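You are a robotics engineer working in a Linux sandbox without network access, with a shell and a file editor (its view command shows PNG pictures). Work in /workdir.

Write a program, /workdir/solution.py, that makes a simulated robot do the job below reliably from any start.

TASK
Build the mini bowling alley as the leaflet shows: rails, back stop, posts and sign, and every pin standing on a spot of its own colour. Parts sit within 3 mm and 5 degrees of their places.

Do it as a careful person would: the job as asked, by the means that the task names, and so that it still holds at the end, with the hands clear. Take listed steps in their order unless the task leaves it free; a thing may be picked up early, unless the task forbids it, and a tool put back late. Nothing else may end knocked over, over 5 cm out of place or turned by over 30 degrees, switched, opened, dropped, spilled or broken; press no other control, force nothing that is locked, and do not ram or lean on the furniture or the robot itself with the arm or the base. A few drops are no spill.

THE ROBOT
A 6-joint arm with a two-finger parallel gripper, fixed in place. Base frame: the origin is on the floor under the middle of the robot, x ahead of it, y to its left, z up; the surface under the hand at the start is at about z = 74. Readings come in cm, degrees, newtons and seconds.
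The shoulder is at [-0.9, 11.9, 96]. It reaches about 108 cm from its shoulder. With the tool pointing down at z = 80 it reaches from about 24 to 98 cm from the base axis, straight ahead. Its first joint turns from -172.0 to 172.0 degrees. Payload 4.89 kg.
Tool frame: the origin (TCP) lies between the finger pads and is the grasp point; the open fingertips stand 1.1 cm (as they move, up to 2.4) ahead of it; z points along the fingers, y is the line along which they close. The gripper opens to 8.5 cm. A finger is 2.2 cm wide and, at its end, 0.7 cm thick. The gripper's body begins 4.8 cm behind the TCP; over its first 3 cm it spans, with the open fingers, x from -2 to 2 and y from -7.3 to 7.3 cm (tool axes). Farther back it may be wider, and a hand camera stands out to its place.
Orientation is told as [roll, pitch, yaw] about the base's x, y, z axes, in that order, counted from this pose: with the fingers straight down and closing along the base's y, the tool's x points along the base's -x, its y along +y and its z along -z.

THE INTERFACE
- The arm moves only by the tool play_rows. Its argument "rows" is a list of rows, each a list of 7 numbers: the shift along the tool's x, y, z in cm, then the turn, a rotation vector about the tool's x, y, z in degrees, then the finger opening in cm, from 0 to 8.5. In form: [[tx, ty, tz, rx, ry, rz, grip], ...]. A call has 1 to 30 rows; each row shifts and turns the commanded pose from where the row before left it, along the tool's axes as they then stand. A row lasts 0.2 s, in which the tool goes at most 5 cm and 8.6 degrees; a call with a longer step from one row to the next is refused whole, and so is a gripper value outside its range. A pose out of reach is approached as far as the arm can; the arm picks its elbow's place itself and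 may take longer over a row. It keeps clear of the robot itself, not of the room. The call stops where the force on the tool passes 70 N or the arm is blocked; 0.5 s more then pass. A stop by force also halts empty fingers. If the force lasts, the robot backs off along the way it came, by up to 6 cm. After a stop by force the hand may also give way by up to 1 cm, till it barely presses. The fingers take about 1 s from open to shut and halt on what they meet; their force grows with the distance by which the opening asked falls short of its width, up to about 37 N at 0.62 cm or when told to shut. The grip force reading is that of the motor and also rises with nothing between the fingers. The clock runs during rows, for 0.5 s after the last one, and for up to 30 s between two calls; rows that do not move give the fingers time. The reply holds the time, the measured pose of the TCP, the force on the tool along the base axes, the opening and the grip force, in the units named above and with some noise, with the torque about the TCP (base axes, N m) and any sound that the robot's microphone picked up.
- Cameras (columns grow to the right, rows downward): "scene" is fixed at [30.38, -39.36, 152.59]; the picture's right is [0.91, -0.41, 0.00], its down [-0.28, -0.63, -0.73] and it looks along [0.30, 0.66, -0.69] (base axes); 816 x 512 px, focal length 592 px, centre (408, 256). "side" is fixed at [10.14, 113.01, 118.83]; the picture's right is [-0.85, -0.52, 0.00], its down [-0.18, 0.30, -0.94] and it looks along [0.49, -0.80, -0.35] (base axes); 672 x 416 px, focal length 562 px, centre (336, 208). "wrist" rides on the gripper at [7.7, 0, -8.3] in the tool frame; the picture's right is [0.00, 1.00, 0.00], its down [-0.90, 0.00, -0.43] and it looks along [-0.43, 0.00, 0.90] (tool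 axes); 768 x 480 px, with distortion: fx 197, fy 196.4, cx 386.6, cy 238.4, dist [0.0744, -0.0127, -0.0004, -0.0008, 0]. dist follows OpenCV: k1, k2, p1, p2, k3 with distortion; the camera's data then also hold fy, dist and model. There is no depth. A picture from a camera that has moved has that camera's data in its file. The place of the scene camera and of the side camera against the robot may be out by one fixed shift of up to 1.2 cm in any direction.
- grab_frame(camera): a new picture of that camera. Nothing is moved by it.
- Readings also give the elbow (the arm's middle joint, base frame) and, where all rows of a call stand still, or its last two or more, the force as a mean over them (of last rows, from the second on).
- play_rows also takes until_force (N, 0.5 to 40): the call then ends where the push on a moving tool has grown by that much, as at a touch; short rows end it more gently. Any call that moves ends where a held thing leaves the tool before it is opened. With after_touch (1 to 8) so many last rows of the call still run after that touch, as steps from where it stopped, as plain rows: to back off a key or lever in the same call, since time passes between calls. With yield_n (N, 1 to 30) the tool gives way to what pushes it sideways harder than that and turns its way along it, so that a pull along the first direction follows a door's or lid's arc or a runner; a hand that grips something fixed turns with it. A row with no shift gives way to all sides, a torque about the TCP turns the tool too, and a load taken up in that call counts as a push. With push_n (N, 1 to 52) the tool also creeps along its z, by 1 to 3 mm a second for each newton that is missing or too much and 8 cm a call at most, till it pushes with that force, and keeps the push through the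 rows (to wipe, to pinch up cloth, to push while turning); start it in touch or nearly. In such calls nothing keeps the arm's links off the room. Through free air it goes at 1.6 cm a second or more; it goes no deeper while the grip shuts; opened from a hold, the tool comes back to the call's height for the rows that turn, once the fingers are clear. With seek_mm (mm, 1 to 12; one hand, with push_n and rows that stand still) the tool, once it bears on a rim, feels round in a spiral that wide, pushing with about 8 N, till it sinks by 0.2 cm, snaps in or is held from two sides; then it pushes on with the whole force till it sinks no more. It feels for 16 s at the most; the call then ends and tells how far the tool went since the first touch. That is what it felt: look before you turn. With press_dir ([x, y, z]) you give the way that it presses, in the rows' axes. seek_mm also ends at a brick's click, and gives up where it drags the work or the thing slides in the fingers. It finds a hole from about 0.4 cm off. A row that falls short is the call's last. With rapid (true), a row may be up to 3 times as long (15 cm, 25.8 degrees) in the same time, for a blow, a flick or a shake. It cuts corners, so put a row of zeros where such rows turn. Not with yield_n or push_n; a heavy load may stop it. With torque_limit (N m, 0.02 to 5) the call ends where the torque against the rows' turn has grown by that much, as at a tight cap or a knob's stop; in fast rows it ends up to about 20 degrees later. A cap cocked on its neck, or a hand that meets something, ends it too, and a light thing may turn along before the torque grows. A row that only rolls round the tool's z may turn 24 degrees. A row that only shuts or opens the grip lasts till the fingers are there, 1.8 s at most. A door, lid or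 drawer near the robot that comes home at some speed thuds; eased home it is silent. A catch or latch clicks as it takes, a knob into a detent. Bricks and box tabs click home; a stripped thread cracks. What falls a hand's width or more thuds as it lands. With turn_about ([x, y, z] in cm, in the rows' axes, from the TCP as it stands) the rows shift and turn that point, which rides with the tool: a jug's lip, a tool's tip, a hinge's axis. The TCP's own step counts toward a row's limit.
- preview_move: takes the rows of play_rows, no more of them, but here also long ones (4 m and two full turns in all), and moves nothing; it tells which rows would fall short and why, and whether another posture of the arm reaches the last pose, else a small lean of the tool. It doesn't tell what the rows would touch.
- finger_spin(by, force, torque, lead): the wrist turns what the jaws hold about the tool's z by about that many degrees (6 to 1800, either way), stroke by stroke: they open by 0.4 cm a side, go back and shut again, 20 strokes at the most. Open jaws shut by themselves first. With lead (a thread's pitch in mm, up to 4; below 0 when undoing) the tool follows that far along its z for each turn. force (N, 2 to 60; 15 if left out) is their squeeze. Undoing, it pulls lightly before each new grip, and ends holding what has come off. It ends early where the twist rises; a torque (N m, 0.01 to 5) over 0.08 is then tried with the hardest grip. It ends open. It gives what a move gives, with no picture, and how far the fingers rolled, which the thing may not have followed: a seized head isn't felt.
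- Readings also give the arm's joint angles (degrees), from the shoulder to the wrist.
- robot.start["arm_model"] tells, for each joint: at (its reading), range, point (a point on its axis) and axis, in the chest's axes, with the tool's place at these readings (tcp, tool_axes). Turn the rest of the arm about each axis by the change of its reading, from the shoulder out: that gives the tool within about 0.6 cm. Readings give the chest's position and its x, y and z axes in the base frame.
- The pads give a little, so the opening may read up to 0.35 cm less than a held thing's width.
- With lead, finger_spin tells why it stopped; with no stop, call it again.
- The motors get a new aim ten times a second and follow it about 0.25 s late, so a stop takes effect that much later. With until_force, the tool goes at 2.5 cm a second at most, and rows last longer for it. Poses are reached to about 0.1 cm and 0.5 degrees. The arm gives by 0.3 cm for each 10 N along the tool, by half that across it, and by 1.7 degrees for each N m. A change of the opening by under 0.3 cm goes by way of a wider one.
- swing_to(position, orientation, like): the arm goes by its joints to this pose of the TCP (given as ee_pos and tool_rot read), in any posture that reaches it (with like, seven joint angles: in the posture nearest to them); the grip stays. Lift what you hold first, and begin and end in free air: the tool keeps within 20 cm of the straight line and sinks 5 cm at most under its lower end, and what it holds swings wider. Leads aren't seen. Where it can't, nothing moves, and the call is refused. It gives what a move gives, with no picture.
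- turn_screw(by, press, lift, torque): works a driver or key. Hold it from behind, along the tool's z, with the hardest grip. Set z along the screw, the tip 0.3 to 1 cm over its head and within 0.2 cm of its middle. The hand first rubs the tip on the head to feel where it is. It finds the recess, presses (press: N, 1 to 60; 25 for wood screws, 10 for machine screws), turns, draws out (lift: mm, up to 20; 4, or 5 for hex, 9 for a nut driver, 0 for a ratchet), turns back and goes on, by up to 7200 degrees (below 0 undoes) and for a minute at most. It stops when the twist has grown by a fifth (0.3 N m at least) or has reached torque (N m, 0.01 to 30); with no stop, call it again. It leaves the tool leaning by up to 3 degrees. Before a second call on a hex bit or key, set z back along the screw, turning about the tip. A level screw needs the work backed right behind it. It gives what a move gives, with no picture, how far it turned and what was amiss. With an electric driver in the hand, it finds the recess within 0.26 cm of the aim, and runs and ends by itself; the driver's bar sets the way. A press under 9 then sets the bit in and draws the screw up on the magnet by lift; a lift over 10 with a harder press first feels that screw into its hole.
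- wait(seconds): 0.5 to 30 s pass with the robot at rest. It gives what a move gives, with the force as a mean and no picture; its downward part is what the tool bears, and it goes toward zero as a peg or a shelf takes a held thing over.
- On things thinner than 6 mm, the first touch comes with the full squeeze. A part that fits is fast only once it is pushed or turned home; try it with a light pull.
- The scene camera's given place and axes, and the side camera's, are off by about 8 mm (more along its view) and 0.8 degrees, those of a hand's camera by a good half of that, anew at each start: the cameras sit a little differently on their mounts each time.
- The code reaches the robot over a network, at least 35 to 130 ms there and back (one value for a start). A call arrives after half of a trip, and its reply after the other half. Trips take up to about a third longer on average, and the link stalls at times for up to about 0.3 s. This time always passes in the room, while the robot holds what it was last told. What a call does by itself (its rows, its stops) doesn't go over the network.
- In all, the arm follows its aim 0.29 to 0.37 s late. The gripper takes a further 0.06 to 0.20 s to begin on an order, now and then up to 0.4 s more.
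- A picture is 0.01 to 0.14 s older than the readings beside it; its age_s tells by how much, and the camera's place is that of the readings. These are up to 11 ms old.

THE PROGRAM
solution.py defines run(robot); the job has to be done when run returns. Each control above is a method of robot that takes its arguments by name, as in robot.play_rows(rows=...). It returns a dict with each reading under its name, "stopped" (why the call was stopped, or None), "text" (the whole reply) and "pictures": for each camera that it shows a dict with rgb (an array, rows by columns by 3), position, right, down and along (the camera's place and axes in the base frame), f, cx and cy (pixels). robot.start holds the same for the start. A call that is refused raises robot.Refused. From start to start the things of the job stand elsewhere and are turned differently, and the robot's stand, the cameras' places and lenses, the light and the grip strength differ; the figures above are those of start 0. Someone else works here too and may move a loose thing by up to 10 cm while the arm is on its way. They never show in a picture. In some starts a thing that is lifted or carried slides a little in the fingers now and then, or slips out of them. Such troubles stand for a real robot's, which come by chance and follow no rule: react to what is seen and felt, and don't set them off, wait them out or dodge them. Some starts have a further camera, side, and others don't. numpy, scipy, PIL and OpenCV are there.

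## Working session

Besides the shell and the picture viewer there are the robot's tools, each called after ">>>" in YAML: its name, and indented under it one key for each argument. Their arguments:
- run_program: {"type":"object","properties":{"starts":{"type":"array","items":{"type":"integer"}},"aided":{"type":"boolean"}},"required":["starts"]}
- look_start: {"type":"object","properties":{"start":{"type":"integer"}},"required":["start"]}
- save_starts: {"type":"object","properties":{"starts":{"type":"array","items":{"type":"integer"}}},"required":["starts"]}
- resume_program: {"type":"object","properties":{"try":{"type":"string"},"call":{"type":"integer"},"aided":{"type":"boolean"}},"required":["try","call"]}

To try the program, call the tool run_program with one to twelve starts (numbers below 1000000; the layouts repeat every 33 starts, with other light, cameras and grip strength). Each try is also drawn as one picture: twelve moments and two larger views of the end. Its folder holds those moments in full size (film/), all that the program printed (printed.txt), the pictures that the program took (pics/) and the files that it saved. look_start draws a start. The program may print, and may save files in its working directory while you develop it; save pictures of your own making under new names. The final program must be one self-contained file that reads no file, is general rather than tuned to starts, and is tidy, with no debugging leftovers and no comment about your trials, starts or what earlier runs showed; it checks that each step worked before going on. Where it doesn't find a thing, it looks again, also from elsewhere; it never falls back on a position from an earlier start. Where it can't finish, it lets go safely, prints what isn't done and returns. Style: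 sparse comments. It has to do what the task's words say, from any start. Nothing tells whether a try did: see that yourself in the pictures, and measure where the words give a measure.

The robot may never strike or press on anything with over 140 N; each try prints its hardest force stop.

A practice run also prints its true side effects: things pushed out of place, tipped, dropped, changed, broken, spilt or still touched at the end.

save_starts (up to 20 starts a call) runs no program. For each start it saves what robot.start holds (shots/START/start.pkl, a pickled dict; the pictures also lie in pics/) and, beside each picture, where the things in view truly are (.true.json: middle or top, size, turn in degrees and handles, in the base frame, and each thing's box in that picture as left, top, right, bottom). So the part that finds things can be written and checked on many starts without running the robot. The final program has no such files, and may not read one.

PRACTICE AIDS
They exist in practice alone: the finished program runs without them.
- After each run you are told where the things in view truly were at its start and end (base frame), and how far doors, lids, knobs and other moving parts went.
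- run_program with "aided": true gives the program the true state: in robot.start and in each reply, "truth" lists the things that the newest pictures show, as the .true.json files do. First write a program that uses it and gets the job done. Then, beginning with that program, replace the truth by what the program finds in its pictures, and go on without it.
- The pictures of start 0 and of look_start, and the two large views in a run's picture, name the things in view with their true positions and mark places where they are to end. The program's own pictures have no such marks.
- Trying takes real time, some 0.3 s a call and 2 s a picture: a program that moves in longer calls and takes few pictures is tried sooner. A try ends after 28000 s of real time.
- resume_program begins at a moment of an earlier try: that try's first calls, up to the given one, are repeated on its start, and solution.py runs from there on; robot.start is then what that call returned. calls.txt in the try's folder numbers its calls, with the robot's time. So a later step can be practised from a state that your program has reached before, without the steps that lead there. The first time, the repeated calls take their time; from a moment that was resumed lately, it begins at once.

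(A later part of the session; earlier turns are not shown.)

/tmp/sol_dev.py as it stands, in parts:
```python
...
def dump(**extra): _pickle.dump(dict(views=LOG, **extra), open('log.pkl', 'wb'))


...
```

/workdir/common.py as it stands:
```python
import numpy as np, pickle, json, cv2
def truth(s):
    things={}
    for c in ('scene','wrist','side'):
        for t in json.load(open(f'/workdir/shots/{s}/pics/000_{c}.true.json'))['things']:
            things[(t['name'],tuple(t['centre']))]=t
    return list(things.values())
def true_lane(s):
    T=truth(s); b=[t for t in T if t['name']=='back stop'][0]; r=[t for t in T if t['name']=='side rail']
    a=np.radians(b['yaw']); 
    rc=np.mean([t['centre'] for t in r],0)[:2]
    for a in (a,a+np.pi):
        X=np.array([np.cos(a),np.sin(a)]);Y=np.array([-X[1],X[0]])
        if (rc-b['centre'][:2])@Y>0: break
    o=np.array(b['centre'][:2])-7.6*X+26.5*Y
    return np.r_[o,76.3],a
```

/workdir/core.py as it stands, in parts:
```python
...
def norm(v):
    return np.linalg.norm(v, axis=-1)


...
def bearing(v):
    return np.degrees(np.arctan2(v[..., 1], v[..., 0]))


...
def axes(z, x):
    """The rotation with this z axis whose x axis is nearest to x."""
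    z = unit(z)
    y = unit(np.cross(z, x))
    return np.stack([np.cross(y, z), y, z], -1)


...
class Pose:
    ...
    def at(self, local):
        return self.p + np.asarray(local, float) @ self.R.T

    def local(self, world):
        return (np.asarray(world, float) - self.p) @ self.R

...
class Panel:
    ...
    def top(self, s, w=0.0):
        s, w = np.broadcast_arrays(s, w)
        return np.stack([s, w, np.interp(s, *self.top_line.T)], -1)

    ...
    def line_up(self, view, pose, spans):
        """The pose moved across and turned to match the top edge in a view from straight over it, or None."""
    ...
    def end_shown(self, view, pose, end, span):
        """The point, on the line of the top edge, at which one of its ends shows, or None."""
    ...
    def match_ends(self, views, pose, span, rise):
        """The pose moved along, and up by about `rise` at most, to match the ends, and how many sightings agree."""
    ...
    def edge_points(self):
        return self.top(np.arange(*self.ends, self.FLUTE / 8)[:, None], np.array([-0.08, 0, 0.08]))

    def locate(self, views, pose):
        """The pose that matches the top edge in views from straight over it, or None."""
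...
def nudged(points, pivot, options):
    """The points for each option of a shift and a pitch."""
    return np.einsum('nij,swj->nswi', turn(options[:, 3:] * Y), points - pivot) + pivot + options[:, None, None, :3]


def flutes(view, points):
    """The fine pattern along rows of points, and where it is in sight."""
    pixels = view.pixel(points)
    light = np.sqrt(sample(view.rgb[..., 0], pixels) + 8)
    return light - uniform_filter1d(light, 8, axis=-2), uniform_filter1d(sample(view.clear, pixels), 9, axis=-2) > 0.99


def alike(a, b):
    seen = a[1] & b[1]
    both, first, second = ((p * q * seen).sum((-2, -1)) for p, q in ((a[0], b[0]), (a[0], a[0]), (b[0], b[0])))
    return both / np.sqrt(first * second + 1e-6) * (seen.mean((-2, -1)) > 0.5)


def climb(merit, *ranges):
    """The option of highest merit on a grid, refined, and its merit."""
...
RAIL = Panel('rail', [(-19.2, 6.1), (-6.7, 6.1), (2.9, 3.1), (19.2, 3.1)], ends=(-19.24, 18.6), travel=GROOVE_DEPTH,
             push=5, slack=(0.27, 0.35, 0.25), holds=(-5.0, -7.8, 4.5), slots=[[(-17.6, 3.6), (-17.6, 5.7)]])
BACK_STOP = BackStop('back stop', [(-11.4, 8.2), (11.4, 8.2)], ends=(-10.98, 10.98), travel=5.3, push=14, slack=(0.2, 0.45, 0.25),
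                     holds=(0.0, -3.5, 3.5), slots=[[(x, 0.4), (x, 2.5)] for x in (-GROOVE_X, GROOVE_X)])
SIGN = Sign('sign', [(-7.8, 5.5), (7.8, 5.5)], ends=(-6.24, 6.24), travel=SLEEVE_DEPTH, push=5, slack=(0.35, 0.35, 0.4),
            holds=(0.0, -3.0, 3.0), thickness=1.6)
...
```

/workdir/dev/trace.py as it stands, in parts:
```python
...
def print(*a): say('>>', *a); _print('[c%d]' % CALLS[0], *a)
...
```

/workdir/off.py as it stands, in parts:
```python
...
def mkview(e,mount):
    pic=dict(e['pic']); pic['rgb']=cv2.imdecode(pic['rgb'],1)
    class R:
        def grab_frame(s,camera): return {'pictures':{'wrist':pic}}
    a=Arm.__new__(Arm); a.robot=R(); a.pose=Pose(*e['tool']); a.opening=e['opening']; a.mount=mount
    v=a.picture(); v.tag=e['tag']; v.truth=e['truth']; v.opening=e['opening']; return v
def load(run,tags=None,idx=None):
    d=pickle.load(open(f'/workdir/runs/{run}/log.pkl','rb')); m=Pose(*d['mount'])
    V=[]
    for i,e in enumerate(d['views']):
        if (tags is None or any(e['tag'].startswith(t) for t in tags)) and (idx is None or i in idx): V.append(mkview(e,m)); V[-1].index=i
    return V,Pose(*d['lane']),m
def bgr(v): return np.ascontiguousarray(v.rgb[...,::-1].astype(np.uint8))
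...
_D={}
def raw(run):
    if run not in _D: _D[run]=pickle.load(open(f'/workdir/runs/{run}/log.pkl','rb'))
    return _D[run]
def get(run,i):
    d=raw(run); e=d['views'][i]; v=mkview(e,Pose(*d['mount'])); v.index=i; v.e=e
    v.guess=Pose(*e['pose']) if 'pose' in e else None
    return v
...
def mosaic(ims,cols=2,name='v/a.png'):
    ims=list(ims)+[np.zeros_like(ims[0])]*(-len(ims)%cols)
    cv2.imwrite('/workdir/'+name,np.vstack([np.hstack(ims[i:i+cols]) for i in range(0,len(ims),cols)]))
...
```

View /workdir/runs/027_start21/film.png

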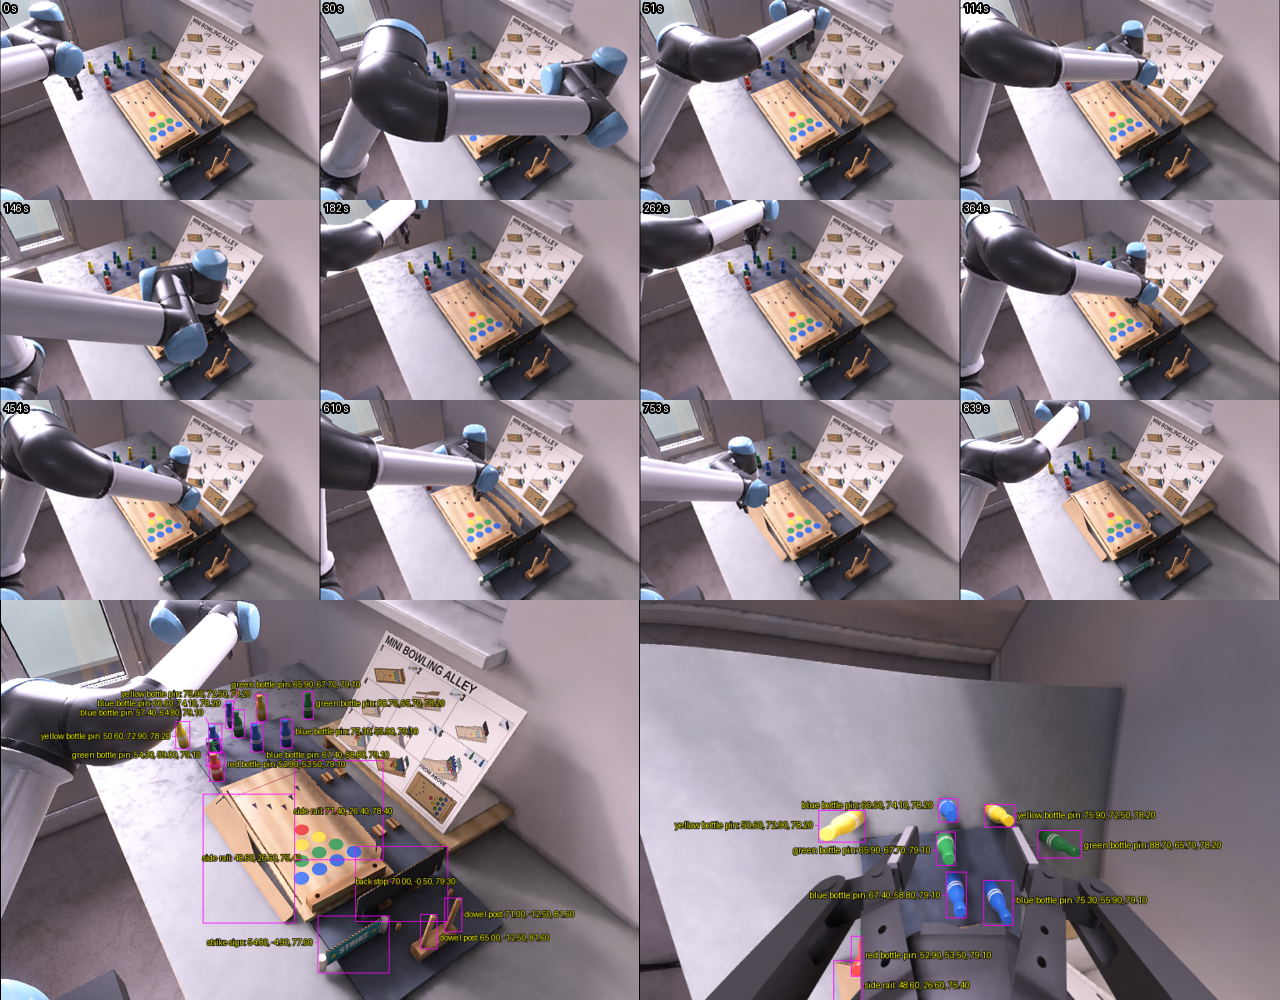

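```bash
cd /workdir && cat > t64.py <<'EOF'
from off import *
run='027_start21'
for i,e in enumerate(raw(run)['views']):
    if e['tag']=='look_at_panel':
        v=get(run,i); L=Pose(*raw(run)['lane']); print(i,L.local(v.pose.p),v.pose.z@L.R,e.get('views'),e.get('kind'))
mosaic([bgr(get(run,i)) for i in (58,59,60,85,86,87)],2)
EOF
python t64.py
```

```text
29 [19.66 -5.55 22.37] [-0.17 -0.05 -0.98] None None
30 [19.51  3.54 22.26] [-0.42 -0.02 -0.91] [29, 30] rail
31 [19.74 -5.54 25.28] [-0.42  0.1  -0.9 ] [29, 30, 31] rail
32 [19.42  3.39 25.33] [-0.42  0.09 -0.9 ] [29, 30, 31, 32] rail
58 [10.75 -4.83 22.61] [-0.41  0.1  -0.91] None None
59 [10.48  4.16 22.55] [-0.42 -0.03 -0.91] None None
60 [11.05 -4.89 25.71] [-0.41  0.09 -0.91] None None
85 [ 7.91 11.   22.64] [-0.43 -0.01 -0.91] None None
86 [ 1.1  -1.54 22.48] [-0.23  0.36 -0.9 ] None None
87 [13.8  -8.13 22.59] [-0.23  0.36 -0.9 ] None None
88 [20.36  4.59 22.57] [-0.23  0.36 -0.91] None None
89 [10.96 -7.87 23.69] [-0.41  0.09 -0.91] None None
90 [10.8   1.19 23.11] [ 0.41 -0.09 -0.91] [89, 90] rail
91 [11.15 -7.87 26.63] [ 0.41 -0.09 -0.91] [89, 90, 91] rail
92 [10.69  1.16 26.01] [ 0.42 -0.09 -0.91] [89, 90, 91, 92] rail
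93 [11.11 -7.86 29.63] [ 0.42 -0.09 -0.91] [89, 90, 91, 92, 93] rail
94 [10.66  1.11 28.99] [ 0.42 -0.09 -0.9 ] [89, 90, 91, 92, 93, 94] rail
135 [10.95 -4.79 23.36] [-0.17 -0.04 -0.99] None None
136 [10.9   4.29 23.28] [ 0.42 -0.09 -0.9 ] [135, 136] rail
140 [ 9.81 -5.28 22.6 ] [-0.41  0.1  -0.91] None None
141 [ 9.87  3.77 22.53] [-0.43 -0.01 -0.9 ] [140, 141] rail
142 [15.45 -5.56 22.22] [-0.42  0.1  -0.9 ] None None
143 [15.32  3.39 22.11] [-0.43 -0.02 -0.9 ] [142, 143] rail
169 [-3.42 10.5  21.24] [-0.43 -0.02 -0.9 ] None None
170 [-15.19   2.75  21.16] [-0.01  0.43 -0.91] None None
171 [-7.24 -9.03 21.2 ] [-0.02  0.42 -0.91] None None
172 [ 4.42 -1.15 21.18] [-0.02  0.42 -0.91] None None
174 [-15.38   9.16  21.15] [ 0.02 -0.42 -0.91] None None
175 [-20.26  -4.12  21.19] [ 0.01 -0.42 -0.91] None None
176 [-7.09 -9.12 21.06] [-0.36 -0.22 -0.91] None None
177 [-2.11  4.21 21.09] [-0.2  -0.37 -0.91] None None
```

View /workdir/v/a.png

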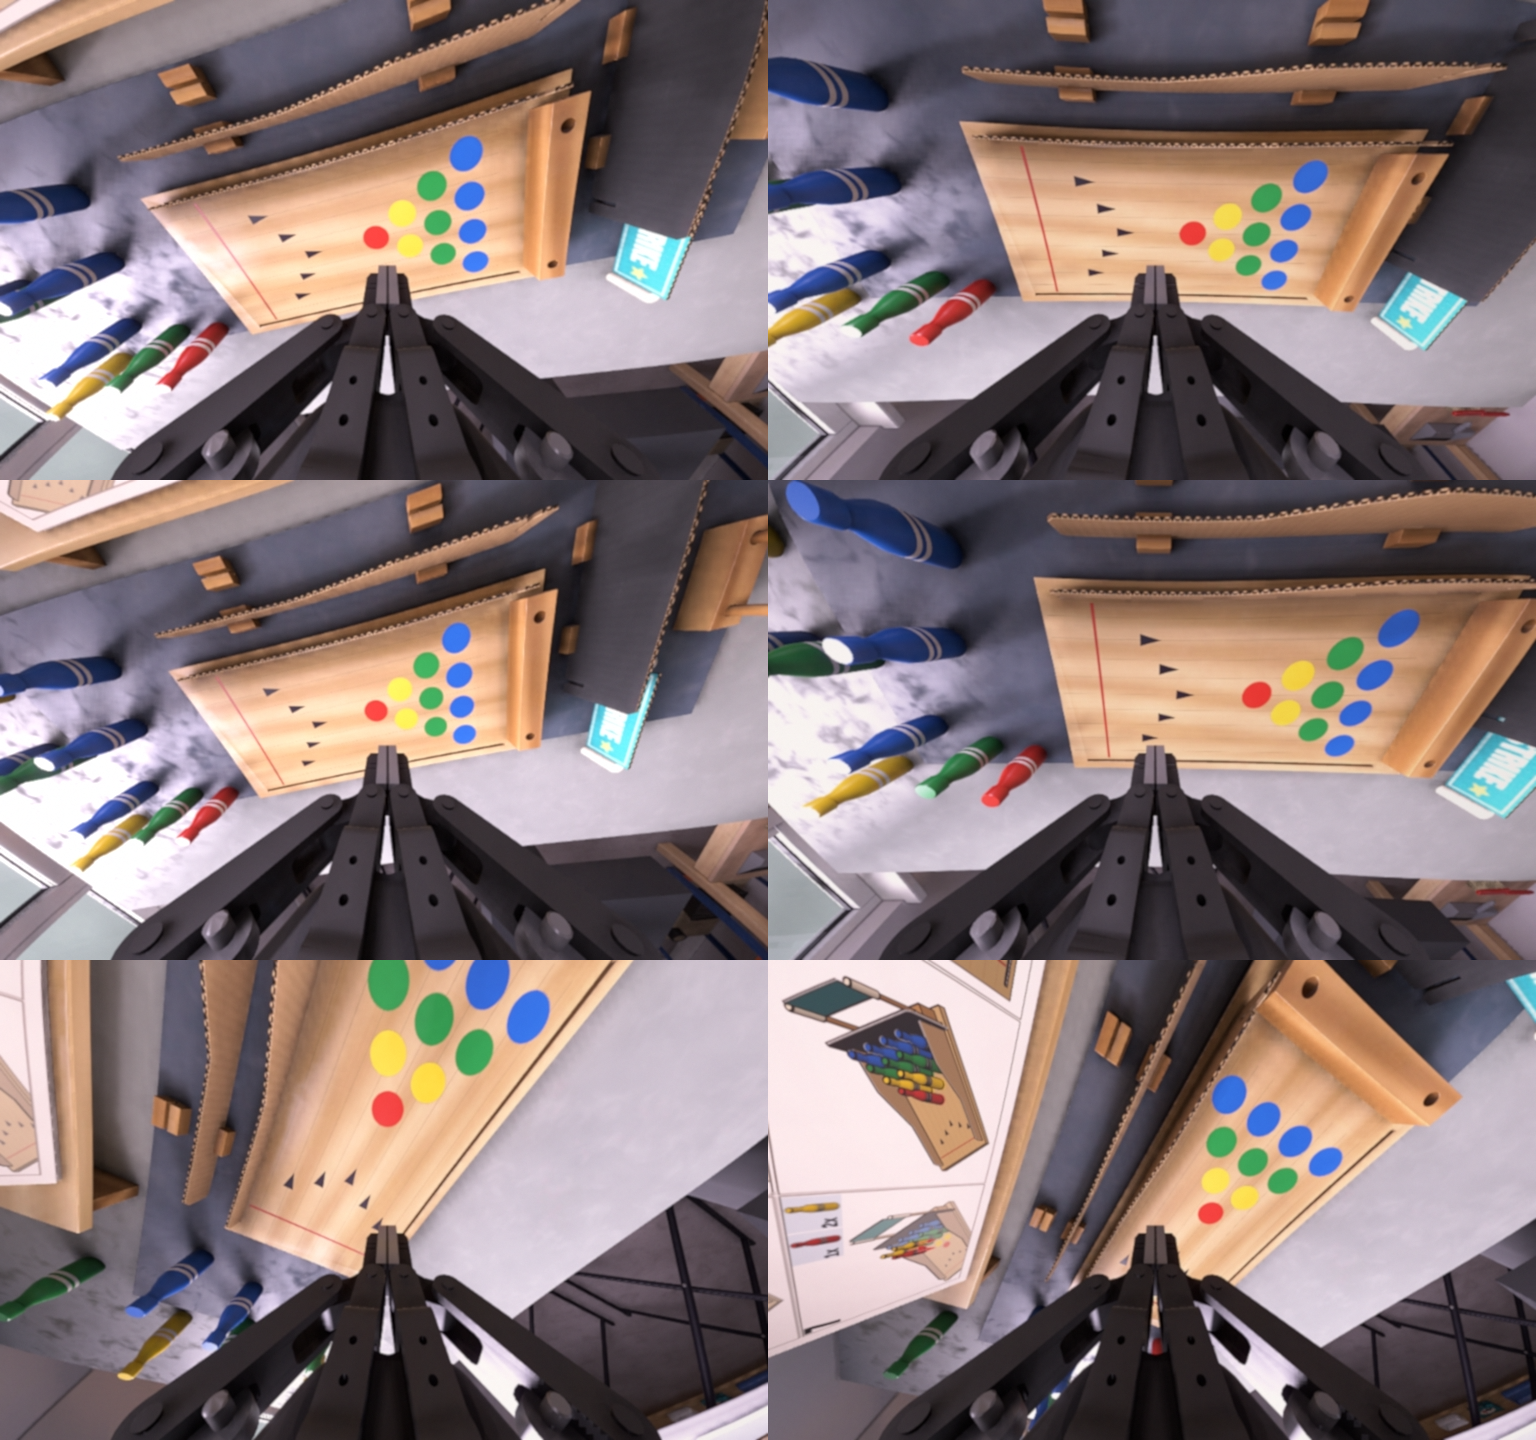

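```bash
cd /workdir && cat > t65.py <<'EOF'
from off import *
import off,sys,os
def cases(run):
    d=raw(run); out=[]
    for i,e in enumerate(d['views']):
        if e['tag']=='look_at_panel' and e.get('views'):
            out.append(i)
    return out
def truth_of(run,i,kind,pose):
    key={'rail':'rail','back stop':'back','sign':'sign'}[kind.name]
    mid=pose.at(kind.top_line[:,1].max()/2*Z)
    T=[t for k in raw(run)['views'][i]['views'] for t in raw(run)['views'][k]['truth'] or [] if key in t['name']]
    return min(T,key=lambda t:norm(mid-t['centre'])) if T else None
def err(kind,pose,t):
    mid=pose.at(kind.top_line[:,1].max()/2*Z); e=(mid-t['centre'])
    return np.r_[e@axes(Z,pose.x),np.degrees(np.arcsin(pose.x[2]))]
K={k.name:k for k in (RAIL,BACK_STOP,SIGN)}
if __name__=='__main__':
    # cache of light cases
    C=[]
    for p in sorted(glob.glob('runs/0[12][0-9]_*/log.pkl')):
        run=p.split('/')[1]
        if int(run[:3])<16: continue
        d=raw(run)
        for i in cases(run):
            e=d['views'][i]; k=K[e['kind']]; t=truth_of(run,i,k,Pose(*e['pose']))
            if t: C.append(dict(run=run,i=i,kind=e['kind'],pose=e['pose'],truth=t,mount=d['mount'],lane=d['lane'],views=[d['views'][j] for j in e['views']]))
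        off._D.clear()
    pickle.dump(C,open('loc_cases.pkl','wb')); print(len(C))
EOF
python t65.py; ls -la loc_cases.pkl
cat > t66.py <<'EOF'
from t65 import *
from multiprocessing import Pool
C=pickle.load(open('loc_cases.pkl','rb'))
def views_of(c): return [mkview(e,Pose(*c['mount'])) for e in c['views']]
def one(n):
    c=C[n]; k=K[c['kind']]; V=views_of(c); p0=Pose(*c['pose'])
    p=k.locate(V,p0)
    return n,c['run'],c['i'],len(V),k.name,c['truth']['tilt'],err(k,p0,c['truth']),p and err(k,p,c['truth'])
if __name__=='__main__':
    with Pool(2) as P: R=P.map(one,range(len(C)))
    for r in R:
        if r[-1] is None or np.abs(r[-1][:3]).max()>0.2 or abs(abs(r[-1][3])-r[5])>1: print(*r)
    for k in K:
        E=np.array([r[-1] for r in R if r[4]==k and r[-1] is not None]); print(k,len(E),sum(r[4]==k for r in R),np.median(E,0),E.std(0))
EOF
time python t66.py
```

```text
305
-rw-r--r-- 1 agent agent 233101307 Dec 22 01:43 loc_cases.pkl
17 016_start8 37 2 rail 0 [-0.41 -0.1   0.05  0.  ] None
26 016_start8 71 2 sign 0 [0.31 0.02 0.05 0.  ] None
55 016_start9 109 2 sign 11 [-0.02 -0.52 -0.55  0.  ] [ 0.06 -0.53 -0.07  3.89]
59 017_start25 38 2 rail 0 [-0.38 -0.08  0.05  0.  ] None
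64 017_start25 66 2 sign 0 [ 0.02  0.02 -0.85  0.  ] None
65 017_start25 67 3 sign 0 [ 0.02 -0.01 -0.85  0.  ] [ 0.04 -0.03 -1.14  0.08]
81 017_start8 64 2 sign 0 [0.3  0.02 0.05 0.  ] None
88 017_start9 47 2 back stop 0 [ 0.02 -0.05  0.4   0.  ] None
91 017_start9 67 2 sign 11 [-0.01 -0.52 -0.55  0.  ] [ 0.08 -0.52 -0.09  3.62]
101 021_start2 30 2 rail 0 [ 0.02 -0.13 -0.35  0.  ] [ 0.06 -0.08  0.21  0.17]
113 021_start31 64 2 sign 0 [0.1  0.   0.05 0.  ] [0.02 0.04 0.26 0.03]
117 022_start17 39 2 rail 0 [-0.38 -0.08  0.05  0.  ] None
143 022_start25 38 2 rail 0 [-0.38 -0.12  0.05  0.  ] None
146 022_start25 47 2 back stop 0 [ 0.01 -0.08 -0.4   0.  ] None
149 022_start25 67 2 sign 0 [ 0.01  0.02 -0.85  0.  ] None
150 022_start25 68 3 sign 0 [ 0.01  0.01 -0.85  0.  ] None
161 024_start10 114 2 rail 0 [-0.02 -0.07 -0.    0.02] None
162 024_start10 115 3 rail 0 [-0.02 -0.07 -0.    0.02] None
163 024_start10 116 4 rail 0 [-0.02 -0.07 -0.    0.02] None
164 024_start10 117 5 rail 0 [-0.02 -0.07 -0.    0.02] None
165 024_start10 118 6 rail 0 [-0.02 -0.07 -0.    0.02] [ 2.06 -0.07 -0.82 -4.12]
166 024_start10 120 2 rail 0 [-0.01 -0.08  0.02  0.22] None
167 024_start10 121 3 rail 0 [-0.01 -0.11  0.02  0.22] None
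168 024_start10 122 4 rail 0 [-0.01 -0.08  0.02  0.22] None
169 024_start10 123 5 rail 0 [-0.01 -0.09  0.02  0.22] None
170 024_start10 124 6 rail 0 [-0.01 -0.08  0.02  0.22] None
171 024_start10 125 7 rail 0 [-0.01 -0.09  0.02  0.22] None
172 024_start10 126 8 rail 0 [-0.01 -0.09  0.02  0.22] [ 2.02 -0.09 -1.13 -4.48]
175 024_start10 136 2 rail 0 [ 2.02 -0.11 -1.13 -4.48] None
176 024_start10 137 3 rail 0 [ 2.02 -0.07 -1.13 -4.48] None
177 024_start10 138 4 rail 0 [ 2.02 -0.1  -1.13 -4.48] None
178 024_start10 139 5 rail 0 [ 2.02 -0.07 -1.13 -4.48] None
179 024_start10 140 6 rail 0 [ 2.02 -0.07 -1.13 -4.48] None
180 024_start10 141 7 rail 0 [ 2.02 -0.08 -1.13 -4.48] None
181 024_start10 142 8 rail 0 [ 2.02 -0.11 -1.13 -4.48] None
182 024_start10 143 9 rail 0 [ 2.02 -0.09 -1.13 -4.48] None
183 024_start10 144 10 rail 0 [ 2.02 -0.1  -1.13 -4.48] None
184 024_start10 170 2 rail 0 [-0.   -0.07  0.25  0.  ] None
185 024_start10 171 3 rail 0 [-0.   -0.07  0.25  0.  ] None
186 024_start10 172 4 rail 0 [-0.   -0.07  0.25  0.  ] None
187 024_start10 173 5 rail 0 [-0.   -0.06  0.25  0.  ] None
188 024_start10 174 6 rail 0 [-0.   -0.08  0.25  0.  ] None
189 024_start10 175 7 rail 0 [-0.   -0.07  0.25  0.  ] None
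190 024_start10 176 8 rail 0 [-0.   -0.09  0.25  0.  ] None
191 024_start10 177 9 rail 0 [-0.   -0.06  0.25  0.  ] None
192 024_start10 178 10 rail 0 [-0.   -0.11  0.25  0.  ] [ 1.13 -0.07 -0.63  4.3 ]
193 024_start10 204 2 rail 0 [-0.   -0.09 -0.15  0.  ] None
194 024_start10 205 3 rail 0 [-0.   -0.08 -0.15  0.  ] None
195 024_start10 206 4 rail 0 [-0.   -0.1  -0.15  0.  ] None
196 024_start10 207 5 rail 0 [-0.   -0.08 -0.15  0.  ] [ 1.32 -0.06 -1.77 -0.51]
197 024_start10 233 2 rail 0 [-0.8  -0.11  0.25  0.  ] None
198 024_start10 234 3 rail 0 [-0.8  -0.12  0.25  0.  ] [ 0.23 -0.07 -0.13 -0.11]
199 024_start10 238 2 rail 0 [ 0.29 -0.13 -0.13 -0.13] None
200 024_start10 239 3 rail 0 [ 0.29 -0.12 -0.13 -0.13] None
201 024_start10 240 4 rail 0 [ 0.29 -0.12 -0.13 -0.13] [ 1.28 -0.11 -1.87  1.44]
209 024_start2 111 2 rail 0 [ 0.03 -0.06  0.04  0.13] None
210 024_start2 112 3 rail 0 [ 0.03 -0.12  0.04  0.13] None
211 024_start2 113 4 rail 0 [ 0.03 -0.07  0.04  0.13] None
212 024_start2 114 5 rail 0 [ 0.03 -0.1   0.04  0.13] None
213 024_start2 115 6 rail 0 [ 0.03 -0.11  0.04  0.13] [ 2.11 -0.1  -1.2  -4.94]
214 024_start2 117 2 rail 0 [ 0.01 -0.1   0.04 -0.07] None
215 024_start2 118 3 rail 0 [ 0.01 -0.11  0.04 -0.07] None
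216 024_start2 119 4 rail 0 [ 0.01 -0.11  0.04 -0.07] None
217 024_start2 120 5 rail 0 [ 0.01 -0.12  0.04 -0.07] None
218 024_start2 121 6 rail 0 [ 0.01 -0.13  0.04 -0.07] [ 0.94 -0.09 -0.4   3.23]
221 024_start2 131 2 rail 0 [ 0.94 -0.09 -0.4   3.23] None
222 024_start2 132 3 rail 0 [ 0.94 -0.09 -0.4   3.23] None
223 024_start2 133 4 rail 0 [ 0.94 -0.09 -0.4   3.23] [ 1.92 -0.11 -0.7  -2.88]
224 024_start2 159 2 rail 0 [-0.41 -0.12  0.25  0.  ] None
225 024_start2 160 3 rail 0 [-0.41 -0.08  0.25  0.  ] None
226 024_start2 161 4 rail 0 [-0.41 -0.08  0.25  0.  ] None
227 024_start2 162 5 rail 0 [-0.41 -0.1   0.25  0.  ] None
228 024_start2 163 6 rail 0 [-0.41 -0.09  0.25  0.  ] [ 1.03 -0.08 -0.51  3.87]
229 024_start2 189 2 rail 0 [-0.41 -0.09  0.25  0.  ] None
230 024_start2 190 3 rail 0 [-0.41 -0.11  0.25  0.  ] None
231 024_start2 191 4 rail 0 [-0.41 -0.11  0.25  0.  ] None
232 024_start2 192 5 rail 0 [-0.41 -0.12  0.25  0.  ] None
233 024_start2 193 6 rail 0 [-0.41 -0.07  0.25  0.  ] None
234 024_start2 194 7 rail 0 [-0.41 -0.1   0.25  0.  ] None
235 024_start2 195 8 rail 0 [-0.41 -0.1   0.25  0.  ] None
236 024_start2 196 9 rail 0 [-0.41 -0.1   0.25  0.  ] None
237 024_start2 197 10 rail 0 [-0.41 -0.11  0.25  0.  ] None
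238 024_start2 223 2 rail 0 [-0.41 -0.12  0.25  0.  ] None
239 024_start2 224 3 rail 0 [-0.41 -0.11  0.25  0.  ] None
240 024_start2 225 4 rail 0 [-0.41 -0.11  0.25  0.  ] [ 1.94 -0.11 -1.02 -4.35]
241 024_start35 30 2 rail 0 [ 0.01 -0.09  0.05  0.  ] [ 0.2  -0.09 -0.02 -0.05]
247 024_start35 71 2 sign 0 [-0.   -0.08  0.05 -0.  ] None
249 024_start35 166 2 rail 0 [-0.1  -0.1  -0.01  0.2 ] None
250 024_start35 167 3 rail 0 [-0.1  -0.11 -0.01  0.2 ] [ 1.57 -0.1  -0.33 -0.71]
251 024_start35 169 2 rail 0 [-0.08 -0.1  -0.03  0.39] None
252 024_start35 170 3 rail 0 [-0.08 -0.11 -0.03  0.39] None
253 024_start35 171 4 rail 0 [-0.08 -0.12 -0.03  0.39] [ 0.96 -0.11 -0.48  3.39]
256 024_start35 181 2 rail 0 [ 1.57 -0.07 -0.33 -0.71] None
257 024_start35 182 3 rail 0 [ 1.57 -0.09 -0.33 -0.71] None
258 024_start35 183 4 rail 0 [ 1.57 -0.09 -0.33 -0.71] None
259 024_start35 184 5 rail 0 [ 1.57 -0.11 -0.33 -0.71] None
260 024_start35 185 6 rail 0 [ 1.57 -0.1  -0.33 -0.71] None
261 024_start35 186 7 rail 0 [ 1.57 -0.1  -0.33 -0.71] None
262 024_start35 187 8 rail 0 [ 1.57 -0.08 -0.33 -0.71] [ 0.69 -0.09 -0.47  3.32]
263 024_start35 191 2 rail 0 [ 0.81 -0.07 -0.15  0.85] None
264 024_start35 192 3 rail 0 [ 0.81 -0.13 -0.15  0.85] None
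265 024_start35 193 4 rail 0 [ 0.81 -0.11 -0.15  0.85] [ 1.99 -0.08 -0.78 -3.39]
274 026_start14 70 2 back stop 0 [ 0.03 -0.08 -0.4   0.  ] None
287 027_start21 30 2 rail 0 [-0.01 -0.13  0.05  0.  ] None
288 027_start21 31 3 rail 0 [-0.01 -0.13  0.05  0.  ] None
289 027_start21 32 4 rail 0 [-0.01 -0.12  0.05  0.  ] [ 0.41 -0.16 -0.03 -0.07]
290 027_start21 90 2 rail 0 [-3.1  -0.14  0.75 -3.39] None
291 027_start21 91 3 rail 0 [-3.1  -0.13  0.75 -3.39] None
292 027_start21 92 4 rail 0 [-3.1  -0.13  0.75 -3.39] None
293 027_start21 93 5 rail 0 [-3.1  -0.14  0.75 -3.39] None
294 027_start21 94 6 rail 0 [-3.1  -0.15  0.75 -3.39] [-0.74 -0.13  0.53 -3.42]
rail 119 198 [ 0.06 -0.1   0.02  0.04] [0.5  0.03 0.34 1.24]
back stop 61 64 [-0.   -0.08 -0.03  0.01] [0.05 0.03 0.04 0.13]
sign 37 43 [0.   0.   0.03 0.08] [0.04 0.13 0.2  1.02]
real	1m0.788s
user	1m43.116s
sys	0m13.149s
```

```bash
cd /workdir && cat > t67.py <<'EOF'
from t66 import *
def detail(n):
    c=C[n]; k=K[c['kind']]; V=views_of(c); p0=Pose(*c['pose']); t=c['truth']
    tp=Pose(p0.p,axes(Z,p0.x)); e=err(k,tp,t); tp=tp@Pose([-e[0],0,-e[2]])
    ends=[[ (lambda p: np.nan if p is None else tp.local(p)[0]-end)(k.end_shown(v,k.line_up(v,tp,(0.5,)) or tp,end,span)) for v in V for end in k.ends] for span in (2.0,0.7)]
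    pair = max(itertools.combinations(V, 2), key=lambda pair: abs((pair[0].pose.p - pair[1].pose.p) @ p0.x))
    pose,a=k.match_ends(V, Pose(p0.p, axes(Z, p0.x)), 2.0, 3); pivot=k.top(0.0)
    def lk(pose):
        frames = [k.line_up(view, pose, (0.5,)) or pose for view in pair]
        def likeness(options):
            points = nudged(k.edge_points(), pivot, options)
            return alike(*(flutes(view, frame.at(points)) for view, frame in zip(pair, frames)))
        return climb(likeness, [0], [0], np.arange(-0.55, 0.56, 0.11), np.arange(-6, 6.1, 7 / k.half))
    print(n,c['run'],c['i'],k.name,'ends@truth',np.array(ends[0]),np.array(ends[1]),'\n    1st',err(k,pose,t),a,'like',*lk(pose),'like@truth',*lk(tp))
if __name__=='__main__':
    for n in (17,26,59,64,65,81,88,101,113,143,146,149,150,241,247,274,287,289,290,294): detail(n)
EOF
python t67.py
```

```text
17 016_start8 37 rail ends@truth [ 0.    0.08 -0.2   0.16] [ 0.02  0.1  -0.22  0.18] 
    1st [ 0.04 -0.1   0.13  0.  ] 4 like [ 0.    0.   -0.    0.11] 0.9788302 like@truth [0.   0.   0.18 0.05] 0.9789292
26 016_start8 71 sign ends@truth [ 0.08 -0.   -0.04 -0.4 ] [ 0.06  0.02 -0.06 -0.42] 
    1st [ 0.02  0.02 -0.2   0.  ] 2 like [ 0.    0.    0.26 -0.17] 0.97514415 like@truth [ 0.    0.    0.05 -0.17] 0.97824025
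59 017_start25 38 rail ends@truth [ 0.04 -0.08  0.08 -0.08] [ 0.06 -0.06  0.1  -0.1 ] 
    1st [ 0.01 -0.08 -0.07  0.  ] 4 like [0.   0.   0.22 0.38] 0.95292634 like@truth [0.   0.   0.13 0.23] 0.953641
64 017_start25 66 sign ends@truth [ 0.48   nan  0.   -0.4 ] [ 0.5   0.02  0.02 -0.38] 
    1st [-0.02  0.02 -0.06  0.  ] 2 like [ 0.    0.    0.14 -0.17] 0.9614831 like@truth [ 0.    0.    0.07 -0.08] 0.9681811
65 017_start25 67 sign ends@truth [ 0.4    nan  0.   -0.4   0.16  0.04] [ 0.5   0.02  0.02 -0.38  0.14  0.02] 
    1st [ 0.04 -0.01 -0.88  0.  ] 3 like [ 0.    0.   -0.26 -0.08] 0.96616304 like@truth [ 0.    0.    0.07 -0.17] 0.9647288
81 017_start8 64 sign ends@truth [ 0.04 -0.   -0.72 -0.4 ] [ 0.06 -0.02 -0.74 -0.38] 
    1st [-0.37  0.02  0.46  0.  ] 3 like [ 0.    0.   -0.39 -0.17] 0.9794695 like@truth [ 0.    0.    0.08 -0.17] 0.9750819
88 017_start9 47 back stop ends@truth [-0.2  -0.08  0.12  0.2 ] [-0.18 -0.1   0.14  0.22] 
    1st [ 0.   -0.05 -0.09  0.  ] 2 like [ 0.    0.   -0.02 -0.07] 0.9679908 like@truth [ 0.    0.   -0.11 -0.07] 0.9672734
101 021_start2 30 rail ends@truth [ 0.12  0.2  -0.04  0.2 ] [ 0.14  0.18 -0.06  0.18] 
    1st [ 0.13 -0.13  0.07  0.  ] 4 like [ 0.    0.    0.14 -0.17] 0.96719825 like@truth [ 0.    0.    0.21 -0.13] 0.9642313
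113 021_start31 64 sign ends@truth [ 0.2   0.12 -0.08 -0.08] [ 0.22  0.1  -0.1  -0.1 ] 
    1st [-0.    0.    0.12  0.  ] 3 like [ 0.    0.    0.14 -0.03] 0.9767044 like@truth [ 0.    0.    0.26 -0.03] 0.9755896
143 022_start25 38 rail ends@truth [ 0.08 -0.08  0.08 -0.12] [ 0.1  -0.06  0.1  -0.14] 
    1st [ 0.01 -0.12 -0.09  0.  ] 4 like [0.   0.   0.05 0.11] 0.9638493 like@truth [ 0.    0.   -0.02  0.07] 0.96432394
146 022_start25 47 back stop ends@truth [-0.2  -0.08  0.12  0.16] [-0.18 -0.1   0.14  0.18] 
    1st [ 0.03 -0.08 -0.07  0.  ] 3 like [ 0.    0.   -0.02 -0.17] 0.9795004 like@truth [ 0.    0.   -0.08 -0.17] 0.97904915
149 022_start25 67 sign ends@truth [ 0.16  0.04  0.04 -0.44] [ 0.5   0.02  0.06 -0.42] 
    1st [-0.33  0.02 -0.48  0.  ] 2 like [ 0.    0.    0.52 -0.84] 0.865373 like@truth [ 0.    0.    0.04 -0.48] 0.9550918
150 022_start25 68 sign ends@truth [ 0.16  0.04  0.04 -0.44  0.16  0.04] [ 0.5   0.02  0.06 -0.42  0.18  0.02] 
    1st [-0.18  0.01 -2.37  0.  ] 2 like [ 0.    0.   -0.26 -0.62] 0.9200393 like@truth [ 0.    0.    0.04 -0.53] 0.9527285
241 024_start35 30 rail ends@truth [0.08 0.12 0.   0.2 ] [0.1  0.1  0.54 0.22] 
    1st [ 0.11 -0.09  0.06  0.  ] 4 like [ 0.    0.   -0.08  0.05] 0.9644984 like@truth [ 0.    0.   -0.01  0.02] 0.9605611
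247 024_start35 71 sign ends@truth [ 0.2  -0.04 -0.72 -0.4 ] [ 0.22 -0.02 -0.7  -0.26] 
    1st [-0.39 -0.08  0.43  0.  ] 3 like [ 0.    0.   -0.45  0.19] 0.9263227 like@truth [ 0.    0.   -0.01  0.19] 0.95390236
274 026_start14 70 back stop ends@truth [-0.16   nan  0.16  0.2 ] [-0.14   nan  0.14  0.18] 
    1st [ 0.07 -0.08  0.42  0.  ] 2 like [ 0.    0.   -0.42 -0.11] 0.9736026 like@truth [ 0.    0.   -0.   -0.17] 0.97211194
287 027_start21 30 rail ends@truth [ 0.44  1.04  0.08 -0.  ] [ 0.46   nan  0.1  -0.02] 
    1st [ 0.55 -0.13  0.31  0.  ] 3 like [ 0.    0.   -0.33  0.07] 0.92132604 like@truth [0.   0.   0.04 0.07] 0.9664289
289 027_start21 32 rail ends@truth [ 0.44  1.04  0.08 -0.    0.52  1.64  0.    0.04] [ 0.46   nan  0.1  -0.02  0.54 -0.02  0.46  0.06] 
    1st [ 0.59 -0.12  0.37  0.  ] 5 like [ 0.    0.   -0.4   0.07] 0.9128731 like@truth [0.   0.   0.04 0.11] 0.9666727
290 027_start21 90 rail ends@truth [-0.68 -0.16 -0.96  0.08] [-0.78 -0.18 -0.02  0.06] 
    1st [-3.28 -0.18  0.76  0.  ] 0 like [0.   0.   0.05 3.52] 0.5386027 like@truth [ 0.    0.   -0.04 -0.02] 0.90935963
294 027_start21 94 rail ends@truth [-0.68 -0.2  -0.96  0.08 -1.12 -0.     nan  0.08 -1.52  0.04 -0.12 -0.4 ] [-0.78 -0.18 -0.02  0.06   nan  0.02 -0.02  0.06   nan  0.02 -0.1   0.02] 
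    1st [-1.61 -0.2   1.15  0.  ] 3 like [ 0.    0.   -0.56  3.42] 0.638243 like@truth [0.   0.   0.02 0.05] 0.95090973
```

```bash
cd /workdir && cat > t68.py <<'EOF'
from t66 import *
def phase(n):
    c=C[n]; k=K[c['kind']]; V=views_of(c)[-2:]; p0=Pose(*c['pose']); t=c['truth']
    if t['tilt']>0: return
    tp=Pose(p0.p,axes(Z,p0.x)); e=err(k,tp,t); tp=tp@Pose([-e[0],0,-e[2]])
    out=[]
    for v in V:
        f=k.line_up(v,tp,(0.5,)) or tp
        pts=k.edge_points(); light,seen=flutes(v,f.at(pts)); s=pts[:,0,0]
        r=(light*seen).mean(1)*np.exp(-2j*np.pi*s/k.FLUTE)
        parts=np.array_split(r,6 if k is RAIL else 3)
        out.append(' '.join('%4.0f(%.1f)'%(np.degrees(np.angle(p.mean())),abs(p.mean())) for p in parts))
    return k.name,c['run'],c['i'],'%.0f'%Pose(*c['lane']).local(tp.p)[0],'%.0f'%(bearing(tp.x)-bearing(Pose(*c['lane']).x)),' | '.join(out)
if __name__=='__main__':
    idx=[n for n,c in enumerate(C) if len(c['views'])==2][::3]
    with Pool(2) as P: R=[r for r in P.map(phase,idx) if r]
    for r in sorted(R): print(*r)
EOF
python t68.py
```

```text
back stop 016_start8 45 7 -0  -15(0.8)  -26(0.9)  -34(0.7) |  -10(0.7)  -20(1.0)  -30(0.9)
back stop 016_start9 77 0 0    1(0.8)    7(0.8)   12(0.8) |   -6(0.8)   -4(0.8)   -3(0.8)
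back stop 016_start9 92 0 -0    7(0.7)   13(0.7)   16(0.8) |    2(0.7)   -1(0.7)    2(0.8)
back stop 017_start4 47 8 0    6(0.9)   -1(0.9)  -11(0.8) |   -4(0.7)  -10(0.8)  -16(0.8)
back stop 017_start8 50 0 0   -1(0.8)   -6(0.7)  -10(0.8) |    7(0.7)   -3(0.8)  -12(0.8)
back stop 021_start15 46 8 0   -8(0.9)  -15(0.9)  -25(0.7) |  -21(0.8)  -25(0.9)  -26(0.8)
back stop 021_start2 49 -0 -0  -29(0.7)  -30(0.6)  -36(0.6) |  -41(0.5)  -44(0.7)  -41(0.6)
back stop 021_start31 50 -0 -0  -20(0.7)  -27(0.6)  -36(0.6) |   -6(0.6)  -16(0.7)  -20(0.7)
back stop 022_start20 47 8 0  -12(0.8)  -15(0.8)  -20(0.7) |  -26(0.7)  -24(0.8)  -23(0.8)
back stop 022_start24 45 8 0    2(0.8)   10(0.9)   20(0.8) |  -20(0.6)  -13(0.8)   -1(0.8)
back stop 022_start25 53 -0 -0  -21(0.7)  -16(0.7)   -9(0.7) |  -32(0.6)  -33(0.8)  -30(0.8)
back stop 024_start2 46 8 0  -17(0.7)  -21(0.8)  -29(0.6) |  -14(0.7)  -14(0.8)  -18(0.7)
back stop 024_start35 45 8 -0    6(0.7)   16(0.8)   24(0.8) |  -11(0.6)   -9(0.8)    1(0.7)
back stop 027_start19 100 8 0  -12(0.7)  -19(0.7)  -22(0.8) |   -3(0.6)  -11(0.7)  -16(0.7)
back stop 027_start22 73 8 -0  -19(0.8)  -19(0.8)  -16(0.7) |  -21(0.7)  -20(0.8)  -22(0.7)
rail 016_start12 31 15 90  149(0.5)  151(0.8) -160(0.8)  -60(0.7)  -40(0.7)  -56(0.7) |  158(0.5)  162(0.7) -141(0.7)  -33(0.7)  -17(0.8)  -28(0.7)
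rail 016_start12 44 10 90  150(0.5)  145(0.7) -164(0.6)  -65(0.6)  -46(0.7)  -58(0.6) |  145(0.4)  147(0.6) -154(0.6)  -47(0.6)  -34(0.7)  -45(0.7)
rail 016_start25 66 15 90  134(0.5)  139(0.7) -167(0.7)  -64(0.6)  -35(0.7)  -39(0.6) |  160(0.6)  153(0.8) -150(0.8)  -43(0.8)  -26(0.8)  -29(0.7)
rail 016_start8 35 -10 90 -180(0.5)  175(0.6) -135(0.6)  -39(0.6)  -18(0.6)  -29(0.6) | -173(0.4) -172(0.6) -122(0.6)  -17(0.6)   -5(0.7)  -16(0.6)
rail 016_start9 36 -10 90  149(0.5)  157(0.8) -144(0.7)  -42(0.7)  -15(0.8)  -24(0.6) |  133(0.5)  144(0.8) -153(0.7)  -43(0.9)  -30(0.8)  -43(0.7)
rail 016_start9 50 10 90  177(0.5)  176(0.7) -127(0.7)  -30(0.7)   -8(0.8)  -22(0.7) |  168(0.5)  176(0.7) -125(0.7)  -10(0.8)    9(0.8)    1(0.7)
rail 016_start9 63 10 90 -180(0.6) -174(0.7) -115(0.7)  -12(0.7)   10(0.8)   -2(0.7) | -178(0.5) -176(0.7) -117(0.7)   -2(0.8)   15(0.8)    7(0.7)
rail 017_start25 30 14 91  142(0.6)  146(0.9) -162(0.8)  -57(0.7)  -27(0.8)  -31(0.6) |  176(0.6)  169(0.8) -141(0.8)  -33(0.9)  -20(0.8)  -29(0.7)
rail 017_start25 45 10 90  176(0.6)  179(0.8) -128(0.8)  -28(0.7)   -9(0.7)  -25(0.6) | -176(0.5) -178(0.7) -121(0.7)  -13(0.8)    3(0.7)   -8(0.6)
rail 017_start4 37 -10 90  180(0.6)  176(0.8) -134(0.8)  -35(0.8)  -14(0.8)  -26(0.7) | -175(0.5) -173(0.8) -119(0.7)  -12(0.7)    4(0.8)   -8(0.7)
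rail 017_start8 38 19 90  151(0.4)  153(0.7) -154(0.7)  -55(0.6)  -33(0.7)  -49(0.6) |  172(0.5)  173(0.7) -130(0.7)  -27(0.7)  -13(0.7)  -29(0.7)
rail 017_start9 31 15 90  137(0.6)  144(0.9) -160(0.7)  -53(0.8)  -21(0.8)  -26(0.8) |  136(0.5)  140(0.9) -161(0.8)  -50(0.9)  -32(0.8)  -43(0.8)
rail 017_start9 45 10 90  164(0.6)  161(0.7) -142(0.7)  -37(0.7)   -7(0.8)  -10(0.7) |  144(0.5)  149(0.8) -149(0.7)  -33(0.8)  -14(0.8)  -22(0.8)
rail 021_start15 36 -10 90 -166(0.6) -173(0.7) -126(0.7)  -26(0.6)   -6(0.7)  -18(0.5) | -155(0.4) -162(0.6) -120(0.7)  -12(0.7)   -0(0.7)  -15(0.6)
rail 021_start2 37 19 90  152(0.4)  163(0.6) -139(0.6)  -35(0.5)   -5(0.5)  -10(0.3) |  148(0.3)  146(0.5) -156(0.5)  -50(0.5)  -29(0.6)  -32(0.5)
rail 021_start31 38 19 90  137(0.4)  144(0.7) -175(0.6)  -77(0.5)  -57(0.6)  -73(0.4) |  165(0.3)  167(0.5) -139(0.5)  -33(0.6)  -22(0.7)  -35(0.7)
rail 022_start17 31 15 90  153(0.6)  153(0.9) -160(0.8)  -58(0.8)  -35(0.8)  -44(0.7) |  162(0.6)  156(0.8) -154(0.8)  -46(0.8)  -37(0.8)  -45(0.7)
rail 022_start17 45 10 90  171(0.5)  168(0.6) -140(0.7)  -44(0.6)  -28(0.7)  -45(0.6) | -175(0.4) -177(0.6) -125(0.6)  -21(0.7)  -10(0.7)  -24(0.6)
rail 022_start20 37 -9 90  125(0.5)  129(0.7) -179(0.6)  -79(0.5)  -55(0.6)  -69(0.5) |  140(0.4)  142(0.6) -162(0.6)  -54(0.7)  -39(0.7)  -48(0.7)
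rail 022_start24 36 -10 90  146(0.5)  153(0.7) -149(0.7)  -40(0.6)   -7(0.7)   -9(0.6) |  125(0.4)  136(0.7) -160(0.7)  -51(0.6)  -30(0.7)  -33(0.7)
rail 022_start25 38 19 90  141(0.5)  146(0.7) -154(0.7)  -47(0.6)  -16(0.7)  -22(0.5) |  143(0.5)  148(0.7) -156(0.7)  -50(0.6)  -20(0.6)  -27(0.5)
rail 024_start10 31 15 90  153(0.6)  156(0.8) -147(0.8)  -41(0.7)  -13(0.7)  -19(0.6) |  150(0.5)  153(0.7) -147(0.7)  -39(0.7)  -20(0.8)  -27(0.7)
rail 024_start10 45 10 90  151(0.5)  161(0.7) -137(0.6)  -33(0.6)   -2(0.7)  -10(0.5) |  153(0.5)  157(0.7) -140(0.7)  -25(0.7)   -7(0.7)  -14(0.7)
rail 024_start10 120 -10 90  138(0.4)  137(0.7) -159(0.7)  -53(0.6)  -24(0.7)  -27(0.7) |  147(0.4)  142(0.7) -156(0.6)  -44(0.7)  -24(0.7)  -31(0.7)
rail 024_start10 136 -10 90  142(0.4)  140(0.7) -161(0.7)  -55(0.8)  -30(0.8)  -37(0.7) |  135(0.4)  134(0.7) -156(0.6)  -41(0.7)  -18(0.8)  -22(0.7)
rail 024_start10 233 -10 90  147(0.4)  147(0.7) -156(0.6)  -46(0.6)  -13(0.6)  -16(0.6) |  134(0.4)  131(0.7) -166(0.7)  -55(0.7)  -37(0.8)  -44(0.7)
rail 024_start2 36 -10 90  141(0.5)  139(0.6) -170(0.6)  -67(0.5)  -40(0.4)  -50(0.4) |  158(0.3)  154(0.6) -153(0.6)  -51(0.6)  -36(0.5)  -41(0.5)
rail 024_start2 111 10 90  136(0.3)  132(0.6) -175(0.5)  -78(0.5)  -57(0.5)  -73(0.5) |  159(0.4)  149(0.6) -159(0.6)  -54(0.6)  -50(0.5)  -68(0.5)
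rail 024_start2 189 -10 90  161(0.4)  153(0.6) -159(0.6)  -56(0.5)  -36(0.6)  -50(0.5) |  160(0.5)  154(0.7) -151(0.6)  -41(0.6)  -30(0.6)  -44(0.5)
rail 024_start35 36 -10 90  166(0.5)  167(0.7) -136(0.6)  -42(0.5)  -20(0.5)  -36(0.4) |  154(0.4)  157(0.6) -143(0.6)  -33(0.5)  -14(0.6)  -20(0.5)
rail 024_start35 166 -10 90 -179(0.4) -179(0.7) -122(0.6)  -25(0.5)   -3(0.5)  -15(0.4) |  149(0.4)  154(0.7) -143(0.6)  -33(0.5)  -15(0.6)  -27(0.5)
rail 024_start5 31 15 90  157(0.5)  157(0.7) -151(0.7)  -54(0.8)  -29(0.8)  -41(0.6) |  164(0.5)  161(0.7) -150(0.7)  -43(0.8)  -30(0.8)  -42(0.7)
rail 024_start5 44 10 90  138(0.5)  134(0.7) -176(0.7)  -77(0.6)  -50(0.6)  -57(0.5) |  159(0.5)  152(0.7) -156(0.7)  -50(0.7)  -35(0.7)  -46(0.7)
rail 026_start14 31 15 90  143(0.4)  148(0.5) -147(0.4)  -38(0.5)    3(0.6)   11(0.4) |  161(0.4)  153(0.6) -153(0.6)  -42(0.5)  -15(0.5)  -14(0.5)
rail 026_start18 31 15 90  150(0.6)  152(0.8) -155(0.8)  -57(0.7)  -28(0.8)  -40(0.7) |  160(0.5)  157(0.7) -147(0.8)  -47(0.7)  -35(0.8)  -47(0.7)
rail 027_start19 31 15 90  160(0.5)  160(0.7) -150(0.7)  -49(0.7)  -27(0.7)  -42(0.6) |  177(0.5)  177(0.8) -133(0.8)  -28(0.7)  -18(0.7)  -32(0.7)
rail 027_start19 66 19 90  159(0.5)  157(0.7) -154(0.7)  -56(0.6)  -27(0.6)  -40(0.5) | -169(0.4) -177(0.6) -128(0.6)  -24(0.6)   -6(0.7)   -9(0.7)
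rail 027_start21 90 11 92  154(0.4)  164(0.6) -142(0.5)  -42(0.4)  -11(0.5)  -19(0.4) |  152(0.4)  154(0.6) -149(0.6)  -39(0.6)  -23(0.7)  -29(0.6)
rail 027_start21 143 15 92  149(0.6)  156(0.8) -145(0.7)  -39(0.6)  -10(0.6)  -20(0.4) | -166(0.5) -175(0.7) -126(0.7)  -17(0.7)    8(0.7)    3(0.6)
rail 027_start22 38 19 90  169(0.4)  162(0.7) -140(0.6)  -41(0.5)  -14(0.6)  -27(0.5) |  162(0.4)  164(0.6) -139(0.7)  -31(0.7)  -12(0.7)  -19(0.6)
sign 016_start8 71 8 173  135(0.6) -173(0.5) -120(0.6) |  155(0.6) -152(0.6)  -96(0.7)
sign 017_start25 66 -1 2  110(0.9)  151(0.7) -160(0.7) |  124(0.8)  175(0.5) -122(0.7)
sign 017_start4 71 -0 -180  142(0.8) -176(0.7) -126(0.7) |  178(0.7) -136(0.8)  -99(0.8)
sign 021_start15 70 0 1  137(0.8) -171(0.8) -147(0.7) |  156(0.7) -145(0.7) -115(0.8)
sign 022_start17 66 5 21   86(0.8)  141(0.6) -177(0.7) |  106(0.7)  154(0.6) -168(0.7)
sign 022_start20 93 -4 57   87(0.8)  145(0.5) -163(0.7) |  102(0.6)  164(0.6) -156(0.7)
sign 022_start24 69 -0 0   98(0.6)  161(0.4) -142(0.5) |  111(0.8)  163(0.5) -132(0.6)
sign 024_start10 66 7 15  121(0.8)  165(0.7) -146(0.7) |  115(0.8)  173(0.6) -122(0.7)
sign 024_start2 125 -0 -180  131(0.6)  172(0.6) -141(0.7) |  117(0.5)  169(0.5) -147(0.5)
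sign 024_start35 175 0 -180  108(0.7)  153(0.5) -148(0.6) |   93(0.7)  150(0.7) -168(0.6)
```

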